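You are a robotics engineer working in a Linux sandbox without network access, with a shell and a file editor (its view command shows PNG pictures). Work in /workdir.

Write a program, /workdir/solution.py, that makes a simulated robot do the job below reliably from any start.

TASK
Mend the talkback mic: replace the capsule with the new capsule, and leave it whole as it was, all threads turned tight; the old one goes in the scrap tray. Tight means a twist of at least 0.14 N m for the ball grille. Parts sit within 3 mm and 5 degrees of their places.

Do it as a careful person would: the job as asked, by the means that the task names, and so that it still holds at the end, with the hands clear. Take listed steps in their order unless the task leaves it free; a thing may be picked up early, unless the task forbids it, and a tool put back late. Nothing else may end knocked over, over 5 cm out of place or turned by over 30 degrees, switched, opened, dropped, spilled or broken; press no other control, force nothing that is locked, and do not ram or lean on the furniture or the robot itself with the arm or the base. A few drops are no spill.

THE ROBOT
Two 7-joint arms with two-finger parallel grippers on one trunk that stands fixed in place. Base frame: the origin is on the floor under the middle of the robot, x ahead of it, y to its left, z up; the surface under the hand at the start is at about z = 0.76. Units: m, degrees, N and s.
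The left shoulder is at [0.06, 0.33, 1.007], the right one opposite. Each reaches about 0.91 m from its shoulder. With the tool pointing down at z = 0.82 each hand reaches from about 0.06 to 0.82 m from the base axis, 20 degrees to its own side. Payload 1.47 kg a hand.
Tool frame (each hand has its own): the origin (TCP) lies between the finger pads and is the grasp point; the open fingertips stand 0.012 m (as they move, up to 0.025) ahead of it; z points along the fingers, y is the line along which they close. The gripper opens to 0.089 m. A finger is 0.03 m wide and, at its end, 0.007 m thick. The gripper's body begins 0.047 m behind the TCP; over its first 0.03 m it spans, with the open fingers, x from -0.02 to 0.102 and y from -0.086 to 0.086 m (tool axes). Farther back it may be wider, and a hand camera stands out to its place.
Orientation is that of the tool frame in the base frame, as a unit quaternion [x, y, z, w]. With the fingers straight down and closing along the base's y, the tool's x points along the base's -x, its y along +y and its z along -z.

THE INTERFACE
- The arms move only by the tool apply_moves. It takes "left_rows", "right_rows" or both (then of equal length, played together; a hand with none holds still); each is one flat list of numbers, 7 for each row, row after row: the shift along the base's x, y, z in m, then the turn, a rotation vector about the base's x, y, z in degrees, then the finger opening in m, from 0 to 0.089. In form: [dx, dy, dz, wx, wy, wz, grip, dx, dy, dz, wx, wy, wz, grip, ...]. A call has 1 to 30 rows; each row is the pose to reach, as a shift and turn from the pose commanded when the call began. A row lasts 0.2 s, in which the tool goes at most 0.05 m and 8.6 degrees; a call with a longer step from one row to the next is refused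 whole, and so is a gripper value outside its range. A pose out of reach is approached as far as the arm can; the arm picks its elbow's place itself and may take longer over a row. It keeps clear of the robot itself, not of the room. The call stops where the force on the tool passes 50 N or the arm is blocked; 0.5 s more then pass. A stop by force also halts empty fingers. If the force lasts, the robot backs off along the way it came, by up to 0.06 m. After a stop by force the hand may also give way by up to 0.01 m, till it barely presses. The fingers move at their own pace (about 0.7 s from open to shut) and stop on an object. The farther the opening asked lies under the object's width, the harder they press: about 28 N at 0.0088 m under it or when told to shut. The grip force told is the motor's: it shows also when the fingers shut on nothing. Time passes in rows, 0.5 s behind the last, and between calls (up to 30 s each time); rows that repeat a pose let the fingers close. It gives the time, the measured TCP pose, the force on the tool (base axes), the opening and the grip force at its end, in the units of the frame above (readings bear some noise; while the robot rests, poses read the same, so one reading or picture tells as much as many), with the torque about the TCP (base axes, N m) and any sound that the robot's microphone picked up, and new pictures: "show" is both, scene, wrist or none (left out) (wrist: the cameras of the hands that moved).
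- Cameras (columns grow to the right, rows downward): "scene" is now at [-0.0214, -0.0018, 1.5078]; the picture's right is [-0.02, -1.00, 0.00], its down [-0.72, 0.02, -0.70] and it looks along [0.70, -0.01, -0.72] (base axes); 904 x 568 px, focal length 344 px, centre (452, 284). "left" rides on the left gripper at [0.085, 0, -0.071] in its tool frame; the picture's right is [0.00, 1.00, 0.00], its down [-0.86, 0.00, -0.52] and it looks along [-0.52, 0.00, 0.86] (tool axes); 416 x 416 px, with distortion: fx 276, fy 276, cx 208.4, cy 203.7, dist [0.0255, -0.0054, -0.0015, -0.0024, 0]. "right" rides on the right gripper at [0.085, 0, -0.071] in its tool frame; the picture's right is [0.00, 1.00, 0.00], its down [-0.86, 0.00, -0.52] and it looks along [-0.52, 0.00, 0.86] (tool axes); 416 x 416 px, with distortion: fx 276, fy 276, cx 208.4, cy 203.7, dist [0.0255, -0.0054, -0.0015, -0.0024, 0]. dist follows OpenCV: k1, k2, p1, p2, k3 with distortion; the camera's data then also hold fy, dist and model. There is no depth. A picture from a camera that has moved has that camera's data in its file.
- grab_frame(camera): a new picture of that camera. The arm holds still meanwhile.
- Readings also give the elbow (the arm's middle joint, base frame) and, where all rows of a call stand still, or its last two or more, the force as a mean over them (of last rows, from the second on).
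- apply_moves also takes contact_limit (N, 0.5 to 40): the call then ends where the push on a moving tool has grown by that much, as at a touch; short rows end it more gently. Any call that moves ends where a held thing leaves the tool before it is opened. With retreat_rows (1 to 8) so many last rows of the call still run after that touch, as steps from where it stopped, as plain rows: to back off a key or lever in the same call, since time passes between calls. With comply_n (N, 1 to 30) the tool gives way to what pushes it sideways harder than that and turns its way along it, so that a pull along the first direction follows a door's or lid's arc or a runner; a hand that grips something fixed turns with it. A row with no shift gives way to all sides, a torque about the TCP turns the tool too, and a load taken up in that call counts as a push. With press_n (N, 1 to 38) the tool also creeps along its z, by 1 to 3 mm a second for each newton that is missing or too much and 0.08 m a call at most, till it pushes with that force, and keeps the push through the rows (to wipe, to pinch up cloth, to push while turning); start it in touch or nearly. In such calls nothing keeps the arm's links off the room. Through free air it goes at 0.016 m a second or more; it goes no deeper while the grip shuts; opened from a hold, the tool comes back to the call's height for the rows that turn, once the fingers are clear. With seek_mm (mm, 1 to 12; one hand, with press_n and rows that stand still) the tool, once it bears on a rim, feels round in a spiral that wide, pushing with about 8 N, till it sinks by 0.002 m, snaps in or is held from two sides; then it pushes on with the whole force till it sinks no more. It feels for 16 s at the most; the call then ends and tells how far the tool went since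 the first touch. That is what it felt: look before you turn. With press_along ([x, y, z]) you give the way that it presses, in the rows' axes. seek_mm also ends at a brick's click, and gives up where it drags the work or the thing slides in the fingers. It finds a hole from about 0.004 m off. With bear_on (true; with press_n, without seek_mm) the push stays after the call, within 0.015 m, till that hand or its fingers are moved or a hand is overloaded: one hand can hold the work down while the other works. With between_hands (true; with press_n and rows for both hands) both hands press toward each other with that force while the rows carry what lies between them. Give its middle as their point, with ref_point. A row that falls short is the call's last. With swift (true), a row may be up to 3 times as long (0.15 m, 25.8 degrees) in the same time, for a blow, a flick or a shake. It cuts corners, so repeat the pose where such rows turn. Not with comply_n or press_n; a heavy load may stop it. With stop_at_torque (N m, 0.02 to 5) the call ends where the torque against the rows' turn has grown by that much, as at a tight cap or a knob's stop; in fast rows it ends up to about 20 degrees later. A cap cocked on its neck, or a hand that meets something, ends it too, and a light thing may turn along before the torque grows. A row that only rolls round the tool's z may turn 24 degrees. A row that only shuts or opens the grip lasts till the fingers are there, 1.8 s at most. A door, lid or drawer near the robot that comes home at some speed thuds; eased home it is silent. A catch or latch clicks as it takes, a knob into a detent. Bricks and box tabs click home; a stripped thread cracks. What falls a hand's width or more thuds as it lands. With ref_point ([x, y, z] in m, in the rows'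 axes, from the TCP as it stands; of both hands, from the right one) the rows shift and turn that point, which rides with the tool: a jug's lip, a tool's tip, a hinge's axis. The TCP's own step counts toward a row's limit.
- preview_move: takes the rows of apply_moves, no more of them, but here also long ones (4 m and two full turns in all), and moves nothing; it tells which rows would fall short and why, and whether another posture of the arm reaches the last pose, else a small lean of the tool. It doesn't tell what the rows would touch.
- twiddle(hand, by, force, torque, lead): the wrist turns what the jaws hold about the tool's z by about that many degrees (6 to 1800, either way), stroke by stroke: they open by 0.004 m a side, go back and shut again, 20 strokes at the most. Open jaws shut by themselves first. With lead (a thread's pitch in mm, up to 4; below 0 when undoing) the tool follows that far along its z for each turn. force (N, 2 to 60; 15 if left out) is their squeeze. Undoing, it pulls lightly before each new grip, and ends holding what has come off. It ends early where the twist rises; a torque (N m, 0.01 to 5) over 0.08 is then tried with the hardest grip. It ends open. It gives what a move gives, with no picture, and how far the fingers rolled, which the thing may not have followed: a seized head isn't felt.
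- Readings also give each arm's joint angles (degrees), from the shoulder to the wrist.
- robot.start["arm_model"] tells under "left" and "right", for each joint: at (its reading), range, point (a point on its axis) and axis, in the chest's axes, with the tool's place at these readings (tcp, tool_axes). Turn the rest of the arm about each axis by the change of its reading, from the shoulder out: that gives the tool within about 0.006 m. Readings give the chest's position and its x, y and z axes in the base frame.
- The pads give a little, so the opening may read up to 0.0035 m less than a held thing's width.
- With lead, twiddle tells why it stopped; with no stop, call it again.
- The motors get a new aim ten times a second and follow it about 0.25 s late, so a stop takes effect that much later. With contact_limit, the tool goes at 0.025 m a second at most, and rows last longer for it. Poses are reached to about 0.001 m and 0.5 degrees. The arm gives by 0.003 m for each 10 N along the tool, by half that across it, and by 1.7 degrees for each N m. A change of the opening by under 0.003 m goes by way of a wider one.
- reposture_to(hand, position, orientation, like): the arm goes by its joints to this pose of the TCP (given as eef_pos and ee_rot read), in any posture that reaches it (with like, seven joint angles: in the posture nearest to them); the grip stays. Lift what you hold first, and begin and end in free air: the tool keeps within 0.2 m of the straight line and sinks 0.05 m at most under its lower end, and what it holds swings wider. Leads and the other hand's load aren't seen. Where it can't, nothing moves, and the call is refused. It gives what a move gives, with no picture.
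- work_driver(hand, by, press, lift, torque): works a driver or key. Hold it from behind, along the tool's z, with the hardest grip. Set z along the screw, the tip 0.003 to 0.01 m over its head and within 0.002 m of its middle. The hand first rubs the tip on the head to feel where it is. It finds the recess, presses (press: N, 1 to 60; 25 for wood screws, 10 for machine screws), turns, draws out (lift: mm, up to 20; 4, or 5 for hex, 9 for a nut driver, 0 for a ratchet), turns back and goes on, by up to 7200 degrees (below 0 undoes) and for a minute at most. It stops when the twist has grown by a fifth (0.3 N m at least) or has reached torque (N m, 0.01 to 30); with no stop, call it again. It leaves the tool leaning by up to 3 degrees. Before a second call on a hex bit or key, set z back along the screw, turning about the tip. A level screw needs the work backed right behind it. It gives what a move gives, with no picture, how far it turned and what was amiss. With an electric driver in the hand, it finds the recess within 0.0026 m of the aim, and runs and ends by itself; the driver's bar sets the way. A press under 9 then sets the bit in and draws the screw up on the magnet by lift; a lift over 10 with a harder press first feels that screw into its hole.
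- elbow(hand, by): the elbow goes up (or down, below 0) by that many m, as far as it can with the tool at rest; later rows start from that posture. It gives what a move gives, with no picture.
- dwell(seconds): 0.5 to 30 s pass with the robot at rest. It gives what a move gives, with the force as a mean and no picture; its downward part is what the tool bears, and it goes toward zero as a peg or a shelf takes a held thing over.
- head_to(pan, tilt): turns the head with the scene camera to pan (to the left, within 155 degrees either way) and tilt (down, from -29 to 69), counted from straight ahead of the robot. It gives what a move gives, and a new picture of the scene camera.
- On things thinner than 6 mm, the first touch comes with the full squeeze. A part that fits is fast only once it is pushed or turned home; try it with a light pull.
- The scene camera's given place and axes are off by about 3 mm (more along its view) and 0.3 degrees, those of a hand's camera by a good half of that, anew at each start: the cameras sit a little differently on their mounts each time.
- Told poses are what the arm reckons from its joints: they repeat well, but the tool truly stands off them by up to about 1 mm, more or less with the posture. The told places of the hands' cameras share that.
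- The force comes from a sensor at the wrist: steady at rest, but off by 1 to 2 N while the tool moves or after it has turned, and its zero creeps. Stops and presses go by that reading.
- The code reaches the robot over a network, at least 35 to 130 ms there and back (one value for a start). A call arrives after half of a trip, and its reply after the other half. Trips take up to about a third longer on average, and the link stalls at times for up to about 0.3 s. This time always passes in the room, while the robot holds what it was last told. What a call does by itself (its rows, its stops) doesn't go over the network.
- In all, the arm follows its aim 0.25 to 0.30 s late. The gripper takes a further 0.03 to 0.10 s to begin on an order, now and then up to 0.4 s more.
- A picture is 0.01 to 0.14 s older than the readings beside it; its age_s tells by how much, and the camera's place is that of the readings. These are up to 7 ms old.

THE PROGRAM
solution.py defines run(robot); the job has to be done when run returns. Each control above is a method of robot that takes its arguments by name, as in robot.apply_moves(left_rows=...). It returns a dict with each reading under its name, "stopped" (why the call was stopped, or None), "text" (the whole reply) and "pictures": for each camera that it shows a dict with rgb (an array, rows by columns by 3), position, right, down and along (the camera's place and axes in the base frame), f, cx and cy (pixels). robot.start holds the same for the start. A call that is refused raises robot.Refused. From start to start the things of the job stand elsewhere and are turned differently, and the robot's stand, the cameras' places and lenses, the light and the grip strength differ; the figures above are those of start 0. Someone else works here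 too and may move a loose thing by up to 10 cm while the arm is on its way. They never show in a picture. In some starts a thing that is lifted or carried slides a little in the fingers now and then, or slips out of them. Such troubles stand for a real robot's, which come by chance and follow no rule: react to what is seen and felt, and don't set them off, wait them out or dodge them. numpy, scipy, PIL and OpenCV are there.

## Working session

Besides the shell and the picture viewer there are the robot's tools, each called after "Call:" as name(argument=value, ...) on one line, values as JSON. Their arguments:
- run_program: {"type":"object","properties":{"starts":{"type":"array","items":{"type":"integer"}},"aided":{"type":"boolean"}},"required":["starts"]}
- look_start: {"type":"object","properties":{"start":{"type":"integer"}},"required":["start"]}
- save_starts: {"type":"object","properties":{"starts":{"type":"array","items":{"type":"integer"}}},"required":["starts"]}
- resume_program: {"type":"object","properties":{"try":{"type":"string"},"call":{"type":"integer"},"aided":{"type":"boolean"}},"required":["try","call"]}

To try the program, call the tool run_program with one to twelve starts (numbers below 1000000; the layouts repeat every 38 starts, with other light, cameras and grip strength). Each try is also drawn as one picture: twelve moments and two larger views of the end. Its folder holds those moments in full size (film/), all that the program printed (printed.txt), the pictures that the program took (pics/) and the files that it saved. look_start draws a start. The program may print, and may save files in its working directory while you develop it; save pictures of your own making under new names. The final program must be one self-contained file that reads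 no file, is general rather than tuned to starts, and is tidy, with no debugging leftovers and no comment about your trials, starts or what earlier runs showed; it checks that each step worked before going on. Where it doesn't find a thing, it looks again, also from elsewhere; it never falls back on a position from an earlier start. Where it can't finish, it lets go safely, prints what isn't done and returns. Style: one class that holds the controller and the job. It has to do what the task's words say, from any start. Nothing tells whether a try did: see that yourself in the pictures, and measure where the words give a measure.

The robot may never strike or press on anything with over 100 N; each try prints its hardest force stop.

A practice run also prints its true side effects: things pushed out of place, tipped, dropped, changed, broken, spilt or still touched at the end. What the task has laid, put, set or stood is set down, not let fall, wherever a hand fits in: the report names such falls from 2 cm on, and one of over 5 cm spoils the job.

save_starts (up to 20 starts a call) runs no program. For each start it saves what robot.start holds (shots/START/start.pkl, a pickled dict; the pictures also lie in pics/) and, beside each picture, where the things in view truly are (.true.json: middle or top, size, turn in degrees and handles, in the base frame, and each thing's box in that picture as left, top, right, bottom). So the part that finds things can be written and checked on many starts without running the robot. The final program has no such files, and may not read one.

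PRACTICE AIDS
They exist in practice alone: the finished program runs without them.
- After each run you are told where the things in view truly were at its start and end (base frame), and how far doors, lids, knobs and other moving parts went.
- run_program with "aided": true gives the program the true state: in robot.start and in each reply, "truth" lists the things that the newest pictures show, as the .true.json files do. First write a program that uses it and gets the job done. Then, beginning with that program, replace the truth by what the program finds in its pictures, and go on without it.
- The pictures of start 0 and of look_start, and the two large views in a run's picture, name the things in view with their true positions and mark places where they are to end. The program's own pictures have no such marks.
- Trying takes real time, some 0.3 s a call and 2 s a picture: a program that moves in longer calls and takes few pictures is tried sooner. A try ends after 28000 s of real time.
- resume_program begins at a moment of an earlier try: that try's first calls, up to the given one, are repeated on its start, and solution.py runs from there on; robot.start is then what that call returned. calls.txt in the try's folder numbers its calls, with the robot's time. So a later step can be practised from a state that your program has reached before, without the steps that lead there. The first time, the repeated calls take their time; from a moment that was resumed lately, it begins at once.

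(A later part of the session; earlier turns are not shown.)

```bash
cd /workdir && ls && ls src && wc -l src/*.py && cat mk.sh && cat inj.py && cat e12.py
```

```text
__pycache__
base.py
col.py
e1.py
e10.py
e11.py
e12.py
e2.py
e3.py
e4.py
e5.py
e6.py
e7.py
e8.py
e9.py
ed.py
exp.py
final_a.py
geo.py
geo2.pkl
geo2.py
inj.py
inj_a.py
injs.py
kin.py
lg.py
lib.py
lv.sh
mk.sh
mkexp.py
mont.py
mp.py
ov.py
pics
runs
shots
show.py
sm.py
solution.py
src
src_v1
src_v2
src_v3
start0
t1.py
t10.py
t11.py
t12.py
t13.py
t14.py
t15.py
t2.py
t3.py
t4.py
t5.py
t6.py
t7.py
t8.py
t9.py
tab.py
v
vis0.py
00_head.py
10_geom.py
15_hand.py
20_cam.py
22_colour.py
25_lathe.py
30_parts.py
35_find.py
40_grips.py
50_class.py
dev.py
dev2.py
x1.py
   34 src/00_head.py
  127 src/10_geom.py
   48 src/15_hand.py
   75 src/20_cam.py
   32 src/22_colour.py
   76 src/25_lathe.py
   34 src/30_parts.py
  261 src/35_find.py
   53 src/40_grips.py
  832 src/50_class.py
   32 src/dev.py
   33 src/dev2.py
   38 src/x1.py
 1675 total
#!/bin/bash
# mk.sh [final | experiment.py]
cd /workdir
cat src/[0-9]*.py > solution.py
if [ "$1" != final ]; then cat src/dev.py src/dev2.py $1 >> solution.py; fi
python -m py_compile solution.py && wc -l solution.py

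# ---- practice only: let the held part fall once, to exercise the recovery
import zlib as _z
_play=MicMender.play
def _inj_play(self,poses,**o):
    j=getattr(self,'inj',None)
    if j is None:
        g=np.random.default_rng(_z.crc32(self.robot.start['pictures']['scene']['rgb'].tobytes()) if 'scene' in (self.robot.start.get('pictures') or {}) else 1)
        j=self.inj=dict(zip(('name','phase'),INJ_KINDS[g.integers(len(INJ_KINDS))]),rows=int(g.integers(1,19)),done=False)
        if 'INJ_SET' in globals(): j.update(INJ_SET)
        print('test drop:',j['name'],j['phase'],j['rows'])
    if self.held and not j['done'] and not o and self.held.name==j['name'] and self.swapped==j['phase'] and np.linalg.norm(poses[-1][0]-self.tool()[0])>0.003:
        if j['rows']<len(poses):
            j['done']=True; _play(self,poses[:j['rows']+1]); w=min(0.089,float(self.read('width'))+0.012)
            self.robot.say('** DROP at',self.tool()[0])
            self.robot.apply_moves(**{self.hand+'_rows':([0]*6+[w])*3+([0]*6+[0])*5})
            return _play(self,poses[j['rows']+1:] or poses[-1:])
        j['rows']-=len(poses)
    return _play(self,poses,**o)
MicMender.play=_inj_play
INJ_KINDS=[('grille',False),('old',False),('new',False),('new',False),('grille',True),('grille',True)]

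def experiment(m):
    m.survey(); m.park(); m.hand='left'; J=lambda:[round(x) for x in m.read('joint angles')]
    print('parked',J())
    for k in range(2):
        place=m.free_spot(['left']); thing=thing_at(place+0.24*UP,heading(90))
        pose=grip_pose('grille',thing,hand_down(-90,90,-90)); m.opening['left']=0.078
        m.travel(backed(pose,0.09)); m.reach_round('grille',pose)
        out=m.outward(place); ok=[]
        for spin in (0,-45,45,-90,90):
            p=(place+0.03*UP,hand_down(out+spin)); ok.append(int(m.reaches(moved(p,0.035*UP),p)))
        print('place',place.round(2)[:2],'handover',J(),'upright reachable',ok)
        m.park(); print('parked',J())
```

```bash
cd /workdir && cat src/50_class.py | sed -n 1,520p
```

```text
# ---------------------------------------------------------------- the controller and the job

class MicMender:
    """Drives the robot through the repair; what it does next follows from what it sees."""

    def __init__(self, robot):
        self.robot, self.now, self.hand = robot, robot.start, "right"
        self.arms = {hand: arm_model(robot.start, hand) for hand in PARKING}
        self.opening = dict.fromkeys(PARKING, 0.089)
        self.holds = dict.fromkeys(PARKING)
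        self.mounts = {hand: np.zeros(6) for hand in PARKING}
        self.wood = np.zeros(GRID.shape[:2], bool)
        self.bench = np.zeros(GRID.shape[:2], bool)
        self.mic = self.tray = self.top = None
        self.on_mic = "grille"          # name of the uppermost part on the mic; top is its pose
        self.loose = {}                 # poses of the parts that lie about
        self.lost = {}                  # where the hand was when it missed a part
        self.grips_tried = []
        self.screwed = THREAD_TURN      # how far the grille is on its thread
        self.surveyed = self.swapped = self.snapped = self.scrapped = self.tight = False

    # -- readings

    @property
    def held(self):
        """The part in the working hand, in tool axes, or None."""
        return self.holds[self.hand]

    def read(self, what):
        return np.array(self.now[f"{self.hand}_{what}"])

    def tool(self):
        return self.read("eef_pos"), from_quaternion(self.read("ee_rot"))

    def outward(self, point):
        """Bearing of a point from the working arm's shoulder."""
        return bearing(point - self.arms[self.hand].points[0])

    def seat(self, name, lift=0.0):
        """A part's place on the mic."""
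        return thing_at(self.mic.centre + (SEAT[name] + lift) * UP)

    def capsule_inside(self):
        return "new" if self.swapped else "old"

    def perched(self):
        """The name of a part that rests loose on top of the mic, or None."""
        return next((name for name, thing in self.loose.items() if floor_under(thing.centre) > BENCH), None)

    def take_reply(self, reply):
        """Keep the readings, and listen for a capsule that snaps in or pops out."""
        self.now = reply
        heard = reply["text"].partition("heard:")[2]
        if "snap" in heard or "pop" in heard:
            self.snapped = heard.rfind("snap") > heard.rfind("pop")

    # -- obstacles

    def obstacles(self, without=None):
        """Height maps of the things of the job, and of the clutter (whatever isn't seen as wood)."""
        known, clutter = np.zeros(self.wood.shape, np.float32), self.bench & ~self.wood

        def mark(region, height):
            known[region] = np.maximum(known[region], height)
            clutter[region] = False

        for radius, height in ((0.065, 0), (0.056, 0.016), (0.04, 0.025), (0.026, 0.096)):
            mark(disc(self.mic.centre, radius), height)
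        if self.on_mic and self.on_mic != without:
            mark(disc(self.mic.centre, GRIP_WIDTH[self.on_mic] / 2 + CELL),
                 SEAT[self.on_mic] + PARTS[self.on_mic].profile[:, 1].max())
        if self.tray:
            beyond = (tray_coordinates(self.tray, GRID) - TRAY[:2] / 2).max(axis=-1)
            mark(beyond < 0.012, 0)
            mark(abs(beyond) < 0.006, TRAY[2])
        for name, thing in self.loose.items():
            radius = PARTS[name].radius
            mark(disc(thing.centre, radius + 0.008), 0)
            if name != without:
                mark(disc(thing.centre, radius), thing.centre[2] - BENCH + radius)
        clutter = cv2.morphologyEx(np.uint8(clutter), cv2.MORPH_OPEN, np.ones((3, 3)))
        bulk = cv2.distanceTransform(clutter, cv2.DIST_L2, 3) * CELL
        return known, cv2.dilate(clutter * np.minimum(0.04 + bulk, 0.12), np.ones((3, 3)))

    def body(self):
        """Points of the working hand and of what it holds."""
        if self.held:
            part = part_points(PARTS[self.held.name], self.held)
            return np.vstack([hand_points(self.read("width")), part])
        return hand_points(self.opening[self.hand])

    def free_spot(self, hands=()):
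        """A place on bare wood near the mic and within easy reach, far from all things and edges."""
        free = self.bench & (np.maximum(*self.obstacles()) == 0)
        room, inland = (cv2.distanceTransform(np.uint8(area), cv2.DIST_L2, 5) * CELL
                        for area in (free, self.bench))
        cost = (np.linalg.norm(GRID - self.mic.centre, axis=-1)
                - 5 * np.minimum(room, 0.085) - np.minimum(inland, 0.25))
        for hand in {"right", self.hand, *hands}:
            reach = np.linalg.norm((GRID - self.arms[hand].points[0])[..., :2], axis=-1)
            cost += 5 * np.maximum(abs(reach - 0.54) - 0.1, 0)
        return GRID[np.unravel_index(cost.argmin(), cost.shape)]

    # -- moving

    def play(self, poses, **options):
        """Send the tool through the poses; tell why it stopped early, or None."""
        for first in range(0, len(poses), 28):
            (p0, r0), part = self.tool(), poses[first:first + 28]
            rows = [float(x) for p, r in part + part[-1:]
                    for x in (*(p - p0), *turn_of(r @ r0.T), self.opening[self.hand])]
            self.take_reply(self.robot.apply_moves(**{f"{self.hand}_rows": rows}, **options))
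            stopped = self.now["stopped"]
            if self.held:
                self.check_hold()
            if stopped:
                return stopped
        return None

    def check_hold(self):
        name = self.held.name
        if self.now["stopped"]:
            self.take_reply(self.robot.dwell(seconds=0.6))
        if self.read("width") < 0.6 * GRIP_WIDTH[name]:
            self.lost[name] = self.tool()[0]
            self.holds[self.hand] = None
            raise Mishap(f"the {WORDS[name]} slipped out of the fingers")

    def move(self, pose, step=0.02, **options):
        """Go straight to a pose nearby."""
        return self.play(path_between(self.tool(), pose, False, step, 6), **options)

    def settle(self, pose):
        if np.linalg.norm(self.tool()[0] - pose[0]) > 0.0004:
            self.move(pose)

    def set_fingers(self, opening):
        self.opening[self.hand] = min(float(opening), 0.089)
        self.play([self.tool()] * 3)

    def reaches(self, *poses):
        """Whether the arm can go from where it is through these poses."""
        joints, start = self.read("joint angles"), self.tool()
        for pose in poses:
            way = route(self.arms[self.hand], joints, start, pose)
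            if way is None:
                return False
            joints, start = way[1], pose
        return True

    def way_to(self, end):
        """Poses of the lowest way to the end pose that clears everything on the bench, or None."""
        start, body, arm = self.tool(), self.body(), self.arms[self.hand]
        heights = np.maximum(*self.obstacles()) if self.mic else np.full(self.wood.shape, 0.2)
        least = [min(0.015, clearance(body, [pose], heights) - 0.003) for pose in (start, end)]

        def over(pose, level, inward):
            if level <= pose[0][2]:
                return pose
            return at_height(pose[0], level) - inward * heading(self.outward(pose[0])), pose[1]

        for level, inward in product(np.arange(0.80, 1.13, 0.04), (0, 0.07)):
            stops = [start, over(start, level, inward), over(end, level, inward), end]
            joints, poses = self.read("joint angles"), []
            for a, b, margin in zip(stops, stops[1:], (least[0], 0.015, least[1])):
                if a is b:
                    continue
                way = clearance(body, [a, b], heights) >= margin and route(arm, joints, a, b)
                leg = way and path_between(a, b, way[0], 0.03, 7)
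                if not way or clearance(body, leg, heights) < margin:
                    break
                joints, poses = way[1], poses + leg
            else:
                return poses
        return None

    def travel(self, pose, poses=None):
        poses = poses or self.way_to(pose)
        if poses is None:
            raise Mishap("there is no free way for the arm")
        if self.play(poses) or np.linalg.norm(self.tool()[0] - pose[0]) > 0.006:
            raise Mishap("the arm didn't get where it was sent")

    def park(self):
        """Take the hand out of the way, unwinding the arm if no plain way leads there."""
        (place, yaw), (p, r) = PARKING[self.hand], self.tool()
        pose = (np.array(place), hand_down(yaw))
        if np.linalg.norm(p - place) < 0.01:
            return
        if poses := self.way_to(pose):
            self.travel(pose, poses)
        else:
            self.move((at_height(p, place[2]) - 0.07 * heading(self.outward(p)), r))
            self.take_reply(self.robot.reposture_to(hand=self.hand, position=place, like=EASY_POSTURE,
                                                    orientation=[*heading(yaw / 2).tolist(), 0.0]))

    def change_hand(self, hand):
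        if hand != self.hand:
            self.park()
            self.hand = hand

    def touch_down(self, depth):
        """Lower the tool gently until it bears on something; tell whether it does."""
        return bool(self.move(moved(self.tool(), -depth * UP), 0.004, contact_limit=4))

    def reach_round(self, name, pose):
        """Bring the open fingers round a part, gently for the last stretch."""
        self.move(backed(pose, 0.038))
        if self.move(pose, 0.005, contact_limit=5):
            raise Mishap(f"the fingers met something on the way to the {WORDS[name]}")

    # -- looking

    def look(self):
        """A picture of the working hand's camera, which also tells how a held part sits."""
        picture = self.robot.grab_frame(camera=self.hand)["pictures"][self.hand]
        p, r = self.tool()
        view = remount(make_view(picture, r), self.mounts[self.hand])
        for box in finger_boxes(self.read("width")):
            hide(view, p + fill_box(box, 1) @ r.T)
        if self.held:
            shape = PARTS[self.held.name]
            thing = fit_held(view, shape, in_room((p, r), self.held), r)
            if thing.edges > 0.6:
                self.note_held(self.held.name, thing)
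            self.held.seen = thing.edges > 0.6
            hide(view, part_points(shape, in_room((p, r), self.held)))
        else:
            self.note_wood(view)
        return view

    def discount_mic(self, view, point, hide_base=False):
        """Keep the mic in a view from being taken for a part at a point, or from spoiling its outline."""
        points = part_points(MIC_WITH[self.on_mic], self.mic)
        low = points[:, 2] < floor_under(point) + 0.03
        view.materials["ground"][cover(view, points[low])] = 1
        if not low.all():
            hide(view, points[~low])
            if hide_base:
                hide(view, points[low])
        return view

    def note_wood(self, view):
        self.wood |= sample(view.materials["wood"] * view.clear, project(view, GRID)) > 0.6

    def look_at(self, point, distance=0.08, unlike=(), slant=25):
        """Look at a point from a free place, from another direction than the views in unlike."""
        (known, clutter), body, out = self.obstacles(), self.body(), self.outward(point)
        now = wrap(bearing(self.tool()[1][:, 0]) - out)
        options = []
        for spin, lean, farther in product(range(-150, 151, 30), (0, 15, 30, 45), (0, 0.04, 0.08, 0.14)):
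            r = hand_down(out + spin, lean, out)
            p = point - r @ [0.015, 0, distance + farther]
            eye = p + r @ HAND_CAMERA
            if all(angle(eye - point, view.eye - point) > 28 for view in unlike):
                cost = (lean / 40 + farther / 0.06 + abs(spin) / 300 + abs(spin - now) / 300
                        + max(0, slant - angle(eye - point, UP)) / 10)
                options.append((cost, (p, r), eye))
        for _, pose, eye in sorted(options, key=itemgetter(0)):
            sight = point + np.arange(0.055, 0.2, 0.005)[:, None] * unit(eye - point)
            if (clearance(sight, [(0, np.eye(3))], known) > 0
                    and clearance(body, [pose], np.maximum(known, clutter)) > 0.018
                    and self.reaches(pose) and (poses := self.way_to(pose))):
                self.travel(pose, poses)
                return self.look()
        return None

    def survey(self):
        """Find the bench, the mic and the tray with the head, then calibrate the hand's camera."""
        for self.hand in ("left", "right"):
            self.park()
        for pan in (0, -20, 20):
            view = make_view(self.robot.head_to(pan=pan, tilt=48)["pictures"]["scene"])
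            self.note_wood(view)
            mics = [mic for mic in spot(view, MIC_WITH["grille"], [0.62, 0, BENCH], 0.5) if mic.score > 0.3]
            self.mic, self.tray = mics[0] if mics else self.mic, self.tray or spot_tray(view)
            if self.mic and self.tray:
                break
        if not self.mic:
            raise Mishap("the mic isn't in sight")
        self.bench = bench_round(self.wood, self.mic.centre)
        self.calibrate()
        self.surveyed = True

    def calibrate(self):
        """Work out how the hand's camera sits on its mount, from several views of the mic."""
        views = [self.inspect_mic()]
        for _ in range(3):
            views += filter(None, [self.look_at(self.seat("grille").centre, unlike=views)])
        mic = self.mic
        for reach in (0.008, 0.004):
            mic = fit(views, MIC_WITH["grille"], mic, [0.01, 0.01, 0.0003], [0, 0, 0],
                      mount=np.zeros(6), reach=reach)
        if mic.score < 0.65:
            raise Mishap("the views of the mic don't agree")
        self.mic, self.mounts[self.hand] = mic, mic.mount
        found = [thing for view in views
                 for thing in spot(remount(view, mic.mount), PARTS["new"], mic.centre, 0.3)]
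        if found:
            self.loose["new"] = best_of(found)

    def read_mic(self, view):
        """Update the mic's place and what is on top of it; tell whether the view shows that well."""
        guesses = [self.mic]
        for _ in range(2):
            mic = best_of(fit_resting([view], *case) for case in product(MIC_WITH.values(), guesses))
            if mic.score > 0.6:
                break
            guesses = [mic] + spot(view, MIC_WITH[self.on_mic], self.mic.centre, 0.2)[:2]
        if mic.score < 0.35:
            return False
        shift, self.mic = gap(mic.centre, self.mic.centre), mic
        if mic.score < 0.6 or shift > 0.02:
            return False
        self.read_top(view)
        return True

    def read_top(self, view):
        """Note which part sits on the mic; one that is perched askew on it counts as loose."""
        tops = {name: fit_on_top(view, name, self.mic, name in self.lost) for name in PARTS}
        name = max(tops, key=lambda name: tops[name].score)
        self.loose.pop(self.perched(), None)
        self.on_mic, self.top = None, tops[name]
        if self.top.score < 0.45:
            return
        if gap(self.top.centre, self.mic.centre) < 0.004 and angle(self.top.axis, UP) < 8:
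            self.on_mic = name
            self.loose.pop(name, None)
        else:
            self.on_mic = self.capsule_inside() if name == "grille" else None
            self.loose[name] = self.top

    def inspect_mic(self):
        """Look at the mic until a view shows it well; return that view."""
        views = []
        for distance in (0.095, 0.095, 0.2, 0.095, 0.2, 0.095):
            top = self.mic.centre + (0.11 if self.on_mic == "grille" else 0.09) * UP
            view = self.look_at(top, distance, unlike=views[-1:])
            if view and self.read_mic(view):
                return view
            views += filter(None, [view])
        raise Mishap("the mic isn't where it was")

    def check_mic(self):
        """Measure the mic once more from where the hand is; it must not have moved."""
        view = self.look()
        mic = fit_resting([view], MIC_WITH[self.on_mic], self.mic)
        if mic.edges < 0.6 or gap(mic.centre, self.mic.centre) > 0.004:
            raise Mishap("the mic has moved")
        if mic.score > 0.5 or sample(view.clear, project(view, [mic.centre + 0.085 * UP]))[0] > 0.5:
            self.mic = mic

    def find_tray(self):
        """Look at the tray and note its place; return the view."""
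        middle = (self.tray or self.mic).centre
        for place in [middle] * 2 + [middle + 0.14 * heading(a) for a in range(90, 450, 60)]:
            view = self.look_at(place, 0.17, slant=0)
            if view and (tray := spot_tray(view)):
                self.tray = tray
                return view
        raise Mishap("the scrap tray isn't in sight")

    def look_for(self, name, point, **options):
        """No view or one view of a place where a loose part may be."""
        view = self.look_at(point, **options)
        return [self.discount_mic(view, point, hide_base=name == "grille")] if view else []

    def measure(self, name, point):
        """Measure a loose part near a point from two directions; return it (or None) and the views."""
        shape, views = PARTS[name], self.look_for(name, point)
        sightings = [spot(view, shape, point, 0.04) for view in views]
        if not any(thing.score > 0.3 for things in sightings for thing in things):
            return None, views
        views += self.look_for(name, sightings[0][0].centre, unlike=views)
        sightings += [spot(view, shape, sightings[0][0].centre, 0.03) for view in views[1:]]
        thing = pin_down(views, shape, sightings)
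        return thing if thing.score > 0.5 else None, views

    def locate(self, name):
        """Find a loose part: follow the best lead, or look round in ever wider rings."""
        leads = [thing_at(self.loose[name].centre, score=1)] if name in self.loose else []
        last = at_height(leads[0].centre if leads else self.lost.get(name, self.mic.centre), BENCH + 0.015)
        places = [thing_at(last + radius * heading(a), score=promise)
                  for radius, step, promise in ((0, 360, 0.55), (0.16, 72, 0.45), (0.34, 36, 0.36))
                  for a in range(0, 360, step) if self.bench[disc(last + radius * heading(a), 0.02)].any()]
        tried = []
        for _ in range(32):
            leads = [lead for lead in ranked(leads)
                     if sum(gap(lead.centre, point) < 0.02 for point in tried) < 1 + (lead.score > 0.5)]
            if leads and not (places and places[0].score > leads[0].score):
                tried.append(point := leads.pop(0).centre)
                thing, views = self.measure(name, point)
                if thing:
                    self.loose[name] = thing
                    return thing
            elif places:
                views = self.look_for(name, point := places.pop(0).centre, distance=0.2, slant=0)
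            else:
                break
            leads += [thing_at(thing.centre, score=thing.score - gap(thing.centre, last) / 4)
                      for view in views[-1:]
                      for thing in spot(view, PARTS[name], at_height(point, BENCH), 0.25)
                      if thing.score > 0.33 and self.bench[disc(thing.centre, 0.01)].any()]
        raise Mishap(f"the {WORDS[name]} isn't in sight")

    def look_again(self, name):
        """Measure a loose part once more from where the hand is; it must not have moved."""
        before = self.loose[name]
        view = self.discount_mic(self.look(), before.centre)
        thing = fit([view], PARTS[name], before, [0.002, 0.002, 0.0003], [0.5, 0.5, 5])
        if thing.edges < 0.6 or gap(thing.centre, before.centre) > 0.008:
            raise Mishap(f"the {WORDS[name]} has moved")
        self.loose[name] = thing
        return thing

    def old_capsule_is_in_tray(self):
        """Look into the tray, from several sides if need be."""
        views = [self.find_tray()]
        for _ in range(3):
            if area_not_red(views[-1], self.tray) > 40e-6:
                return True
            views += filter(None, [self.look_at(self.tray.centre + 0.015 * UP, 0.11, unlike=views)])
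        return False

    # -- picking up and putting down

    def note_held(self, name, thing):
        self.holds[self.hand] = in_tool(self.tool(), thing)
        self.held.name, self.held.seen = name, False
        self.loose.pop(name, None)
        self.lost.pop(name, None)

    def close_on(self, name):
        self.set_fingers(0)
        if not -0.004 < self.read("width") - GRIP_WIDTH[name] < 0.007:
            raise Mishap(f"the fingers didn't close on the {WORDS[name]}")

    def take_hold(self, name, thing):
        """Shut the fingers on a part, which centres it between them."""
        self.close_on(name)
        self.note_held(name, thing)
        self.held.centre[1] = 0
        self.held.axis[1] = round(self.held.axis[1])
        self.held.axis = unit(self.held.axis)

    def let_go(self):
        """Open the fingers a little and draw them back."""
        self.holds[self.hand] = None
        self.set_fingers(max(self.read("width"), 0.026) + 0.016)
        self.move(backed(self.tool(), 0.055))

    def choose_grip(self, name, suits=None):
        """Tool axes of the handiest free, untried grip on a loose part that suits what follows, or None."""
        known, clutter = self.obstacles(without=name)
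        thing, body = self.loose[name], hand_points(GRIP_WIDTH[name] + 0.022)
        options = []
        for cost, r in grip_turns(name, thing):
            pose = grip_pose(name, thing, r)
            approach = [backed(pose, distance) for distance in (0, 0.02, 0.04)]
            if clearance(body, approach, known) > 0.001:
                cost += (abs(wrap(bearing(r[:, 0]) - self.outward(thing.centre))) / 150
                         + max(0, -clearance(body, approach, clutter)) / 0.005
                         + sum(4 * (r[:, 1] @ tried[:, 1]) ** 4
                               for p, tried in self.grips_tried if gap(p, thing.centre) < 0.01))
                options.append((cost, pose))
        for _, pose in sorted(options, key=itemgetter(0)):
            way = [backed(pose, 0.05), pose, moved(pose, 0.03 * UP)]
            if self.reaches(*way) and (not suits or suits(in_tool(pose, thing), *way)):
                return pose[1]
        return None

    def pick(self, name, r):
        """Take a loose part with the tool axes r, looking twice more on the way in."""
        self.grips_tried.append((self.loose[name].centre, r))
        self.opening[self.hand] = GRIP_WIDTH[name] + 0.022
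        self.travel(backed(grip_pose(name, self.loose[name], r), 0.05))
        self.reach_round(name, grip_pose(name, self.look_again(name), r))
        thing = self.look_again(name)
        self.settle(grip_pose(name, thing, r))
        self.take_hold(name, thing)
        self.move(moved(self.tool(), 0.03 * UP), 0.01)

    def fetch(self, name):
        """Take a loose part in any grip, with the left hand if the right one can't."""
        r = self.choose_grip(name)
        if r is None:
            self.change_hand("left")
            r = self.choose_grip(name)
        if r is None:
            raise Mishap(f"neither hand can grip the {WORDS[name]}")
        self.pick(name, r)

    def put_down(self, place):
        """Set the held part down at a place: upright if the arm can, a capsule otherwise on its side."""
        name, heights, out = self.held.name, np.maximum(*self.obstacles()), self.outward(place)
        front, opened = self.body(), hand_points(self.read("width") + 0.016)
        front = front[front[:, 2] > -0.03]
        options = []
        for spin, lean in product((0, -45, 45, -90, 90), range(-28, 65, 4)):
            r = hand_down(out + spin, lean, out + spin)
            tilt = angle(r @ self.held.axis, UP)
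            unsteady = min(abs(tilt - rest) + cost for rest, cost in COST_OF_RESTING_TILT[name].items())
            options.append((unsteady + abs(lean) / 4 + abs(spin) / 20, r))
        for _, r in sorted(options, key=itemgetter(0)):
            pose = (at_height(place - r @ self.held.centre, place[2] - (front @ r.T)[:, 2].min()), r)
            above = moved(pose, 0.035 * UP)
            if (clearance(opened, [pose], heights) > -0.001 and self.reaches(above, pose)
                    and clearance(opened[opened[:, 2] < -0.045], [pose], heights) > 0.015):
                break
        else:
            raise Mishap(f"there is no way to set the {WORDS[name]} down")
        self.travel(above)
        self.look()
        touched = self.touch_down(0.047)
        if not touched or clearance(self.body(), [self.tool()], 0 * heights) > 0.012 + place[2] - BENCH:
            self.wood &= ~disc(place, 0.04)
            raise Mishap(f"the place for the {WORDS[name]} isn't free")
        self.loose[name] = in_room(self.tool(), self.held)
        self.let_go()
```

```bash
cd /workdir && cat src/50_class.py | sed -n 520,840p
```

```text
        self.let_go()

    def put_aside(self):
        self.put_down(self.free_spot())
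        self.change_hand("right")

    def turn_grille_over(self):
        """Pass the upturned grille from the right hand to the left, which stands it on its collar."""
        aim = thing_at(self.free_spot(["left"]) + 0.24 * UP, heading(90))
        self.travel(holding_pose(self.held, aim, hand_down(0, 90, 90)))
        self.look()
        thing = in_room(self.tool(), self.held)
        self.hand = "left"
        toward = bearing(-thing.axis)
        pose = grip_pose("grille", thing, hand_down(toward, 90, toward))
        self.opening[self.hand] = GRIP_WIDTH["grille"] + 0.026
        self.travel(backed(pose, 0.09))
        self.reach_round("grille", pose)
        self.take_hold("grille", thing)
        self.hand = "right"
        self.let_go()
        self.change_hand("left")
        self.put_aside()

    # -- work on top of the mic

    def square_over_mic(self, yaw):
        return grip_pose(self.on_mic, self.seat(self.on_mic), hand_down(yaw))

    def reach_round_top(self):
        """Bring the open fingers round the part on top of the mic, square and centred."""
        yaw = self.outward(self.mic.centre)
        self.opening[self.hand] = GRIP_WIDTH[self.on_mic] + 0.024
        self.travel(backed(self.square_over_mic(yaw), 0.065 if self.on_mic == "grille" else 0.04))
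        self.check_mic()
        self.reach_round(self.on_mic, self.square_over_mic(yaw))
        self.check_mic()
        self.settle(self.square_over_mic(yaw))

    def open_round_grille(self):
        self.set_fingers(GRIP_WIDTH["grille"] + 0.02)
        self.move(self.square_over_mic(bearing(self.tool()[1][:, 0])))

    def turn_pressed(self, step):
        """Turn the grille clockwise in steps, pressing the mic on the bench; yield each step's twist."""
        idle_twist, idle_push = self.read("torque")[2], self.read("wrist_force")[2]
        lowest = self.tool()[0][2] - 0.005
        self.close_on("grille")
        self.move(moved(self.tool(), -0.003 * UP))
        for _ in range(16):
            p, r = self.tool()
            missing = 6 - (self.read("wrist_force")[2] - idle_push) if p[2] > lowest else 0
            self.play([(p - 0.0002 * max(missing, 0) * UP, turn(-step * UP) @ r)] * 2)
            yield np.sign(step) * (self.read("torque")[2] - idle_twist)

    def loosen_grille(self):
        """Turn the grille back until it runs freely."""
        twists = []
        for twist in islice(self.turn_pressed(-7), 10):
            twists.append(twist)
            if len(twists) > 5 and max(twists[-3:]) < 0.08:
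                break
        self.open_round_grille()

    def spin_grille(self, way):
        """Spin the grille on (way 1) or off (-1); tell why the spinning stopped, if it did."""
        for _ in range(3):
            self.take_reply(self.robot.twiddle(hand=self.hand, by=720 * way, force=20, torque=0.08,
                                               lead=THREAD_PITCH * way))
            self.opening[self.hand] = 0 if self.read("gripper_force") > 5 else float(self.read("width"))
            self.screwed += self.now["fingers rolled"]
            if self.now["stopped"]:
                break
        return self.now["stopped"] or ""

    def grille_lifts_freely(self):
        """Lift the grille a little; if the mic's weight comes with it, set it down again."""
        idle = self.read("wrist_force")[2]
        self.close_on("grille")
        self.move(moved(self.tool(), 0.005 * UP))
        free = idle - self.read("wrist_force")[2] < 2
        if not free:
            self.move(moved(self.tool(), -0.005 * UP))
        return free

    def has_room_at_mic(self, name, pose):
        """Whether the hand, opened round a seated part, stays off the mic and well above the bench."""
        heights = np.maximum(self.obstacles(without=self.on_mic)[0], 0.05)
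        return clearance(hand_points(GRIP_WIDTH[name] + 0.016), [pose], heights) > -0.001

    def pose_over_seat(self, held, name, lift, *before):
        """A tool pose from which the arm can lower a part upright onto its seat, or None."""
        for spin in sorted(range(-180, 180, 30), key=abs):
            pose = holding_pose(held, self.seat(name), hand_down(self.outward(self.mic.centre) + spin))
            over = moved(pose, lift * UP)
            if self.has_room_at_mic(name, pose) and self.reaches(*before, over, pose):
                return over
        return None

    def carry_to_mic(self, lift):
        """Bring the held part over its seat."""
        self.inspect_mic()
        over = self.pose_over_seat(self.held, self.held.name, lift)
        if over is None:
            raise Mishap(f"the {WORDS[self.held.name]} can't be put on the mic in this grip")
        self.travel(over)

    def line_up(self, lift):
        """Measure the mic and the held part again, and hold the part upright right over its seat."""
        self.check_mic()
        name = self.held.name
        pose = holding_pose(self.held, self.seat(name, lift), self.tool()[1])
        if not self.held.seen or not self.has_room_at_mic(name, moved(pose, -lift * UP)):
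            raise Mishap(f"the {WORDS[name]} sits oddly in the fingers")
        self.move(moved(pose, max(0, self.tool()[0][2] - pose[0][2]) * UP))
        self.move(pose, 0.01)
        self.settle(pose)

    def proud(self):
        """How far the held part stands above its seat."""
        return in_room(self.tool(), self.held).centre[2] - BENCH - SEAT[self.held.name]

    def push_home(self):
        """Press the held capsule into the socket, feeling for the hole if it bears on the rim."""
        options = {"press_n": 12, "press_along": [0, 0, -1]}
        if not self.snapped and self.proud() > 0.003:
            self.play([self.tool()] * 4, seek_mm=5, **options)
        if not self.snapped:
            self.play([self.tool()] * 8, **options)

    def insert_capsule(self):
        """Put the held capsule into the socket, lifting it out again if it is caught on the way."""
        self.on_mic = None
        for _ in range(3):
            self.move(moved(self.tool(), (0.025 - self.proud()) * UP), 0.005)
            self.line_up(0.014)
            self.touch_down(0.016)
            self.push_home()
            if self.snapped or self.proud() < 0.004:
                self.on_mic = "new"
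                return
        raise Mishap("the new capsule didn't go into the socket")

    # -- the steps of the job

    def take_grille_off(self):
        self.reach_round_top()
        if self.screwed > 60:
            self.loosen_grille()
        if not (self.screwed > 0 and "come off" in self.spin_grille(-1) or self.grille_lifts_freely()):
            self.screwed = THREAD_TURN
            raise Mishap("the grille is still on its thread")
        self.note_held("grille", in_room(self.tool(), thing_at([0, 0, 0.005], -UP)))
        self.on_mic, self.screwed = self.capsule_inside(), 0
        self.move(moved(self.tool(), 0.045 * UP), 0.008)
        self.put_aside()

    def pull_old_capsule(self):
        self.find_tray()
        self.reach_round_top()
        self.take_hold("old", self.seat("old"))
        self.on_mic, self.snapped = None, False
        self.move(moved(self.tool(), 0.03 * UP), 0.003)
        self.scrap_held_capsule()

    def scrap_held_capsule(self):
        self.put_down(self.tray.centre + 0.004 * UP)
        self.change_hand("right")
        self.scrapped = self.old_capsule_is_in_tray()

    def fetch_old_capsule(self):
        self.scrapped = self.old_capsule_is_in_tray()
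        if not self.scrapped:
            self.locate("old")
            self.fetch("old")
            self.scrap_held_capsule()

    def fit_new_capsule(self):
        """Put the new capsule into the socket, or first lay it where it can be gripped for that."""
        self.locate("new")
        r = self.choose_grip("new", lambda held, *way: self.pose_over_seat(held, "new", 0.03, *way))
        if r is None:
            self.fetch("new")
            self.put_aside()
            return
        self.pick("new", r)
        self.carry_to_mic(0.025)
        self.insert_capsule()
        self.let_go()

    def reseat_new_capsule(self):
        """Push home a capsule that is in the socket but wasn't heard to snap in."""
        self.reach_round_top()
        self.take_hold("new", self.top)
        self.push_home()
        if not self.snapped:
            self.insert_capsule()
        self.let_go()
        if not self.snapped:
            raise Mishap("the new capsule doesn't snap in")

    def put_grille_on(self):
        """Set the grille on the start of its thread, or first bring it where the right hand can."""
        self.locate("grille")
        self.fetch("grille")
        if self.hand == "left":
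            self.put_aside()
            return
        if self.held.axis[2] > -0.3:
            self.turn_grille_over()
            return
        self.carry_to_mic(0.055)
        for _ in range(3):
            self.line_up(0.034)
            self.touch_down(0.036)
            if self.proud() < 0.007:
                break
            self.move(moved(self.tool(), (0.055 - self.proud()) * UP), 0.008)
        else:
            raise Mishap("the grille didn't go over the capsule")
        self.on_mic = "grille"
        self.let_go()

    def screw_grille_tight(self):
        """Spin the grille down its whole thread, then tighten it with the mic pressed on the bench."""
        self.reach_round_top()
        runs_home = "rose" in self.spin_grille(1) and self.screwed > 0.83 * THREAD_TURN
        self.open_round_grille()
        if not runs_home:
            self.let_go()
            self.take_grille_off()
            raise Mishap("the grille's thread didn't take")
        twist = next((twist for twist in self.turn_pressed(5) if twist > 1.5 * GRILLE_TWIST), None)
        self.let_go()
        if twist is None:
            raise Mishap("the grille isn't tight yet")
        self.tight = True
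        print(f"The ball grille is tightened with {twist:.2f} N m.")

    def clear_top(self, name):
        """Take away a part that is perched askew on the mic."""
        self.locate(name)
        self.fetch(name)
        self.put_aside()

    def next_step(self):
        """Look at the mic and do what is due; tell whether all is done."""
        if not self.surveyed:
            self.survey()
        self.inspect_mic()
        self.swapped = self.on_mic == "new" or (self.swapped and self.on_mic == "grille")
        if name := self.perched():
            self.clear_top(name)
        elif self.on_mic == "grille" and not (self.swapped and self.snapped):
            self.take_grille_off()
        elif self.on_mic == "old":
            self.pull_old_capsule()
        elif not self.scrapped:
            self.fetch_old_capsule()
        elif self.on_mic is None:
            self.fit_new_capsule()
        elif not self.snapped:
            self.reseat_new_capsule()
        elif self.on_mic == "new":
            self.put_grille_on()
        elif not self.tight:
            self.screw_grille_tight()
        else:
            self.scrapped = self.old_capsule_is_in_tray()
            return self.scrapped
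        return False

    def clear_hands(self):
        """Get both hands clear of the work, setting down what they still hold."""
        for hand in sorted(PARKING, key=lambda hand: bool(self.holds[hand])):
            self.hand = hand
            if self.held:
                self.move(moved(self.tool(), 0.04 * UP), 0.01)
                self.put_down(self.free_spot())
            elif self.tool()[0][2] < BENCH + 0.2:
                self.let_go()
            self.park()
        self.hand = "right"

    def mend(self):
        """Do step after step; after a mishap, clear the hands and go on from what is seen."""
        clear, done, mishaps = True, False, []
        for _ in range(40):
            try:
                if not clear:
                    self.clear_hands()
                clear, done = True, self.next_step()
            except (Mishap, self.robot.Refused) as mishap:
                print(f"Setback: {mishap}.")
                mishaps.append(str(mishap))
                clear = False
            if done or any(mishaps.count(mishap) > 4 for mishap in mishaps):
                break
        for _ in range(3):
            with suppress(Mishap, self.robot.Refused):
                self.clear_hands()
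        self.report()

    def report(self):
        undone = [words for words, done in (
            ("the new capsule isn't fast in the mic", self.swapped and self.snapped),
            ("the ball grille isn't screwed tight over it", self.tight),
            ("the old capsule isn't in the scrap tray", self.scrapped)) if not done]
        print("Not done: " + "; ".join(undone) + "." if undone else "The mic is mended.")


def run(robot):
    MicMender(robot).mend()
```

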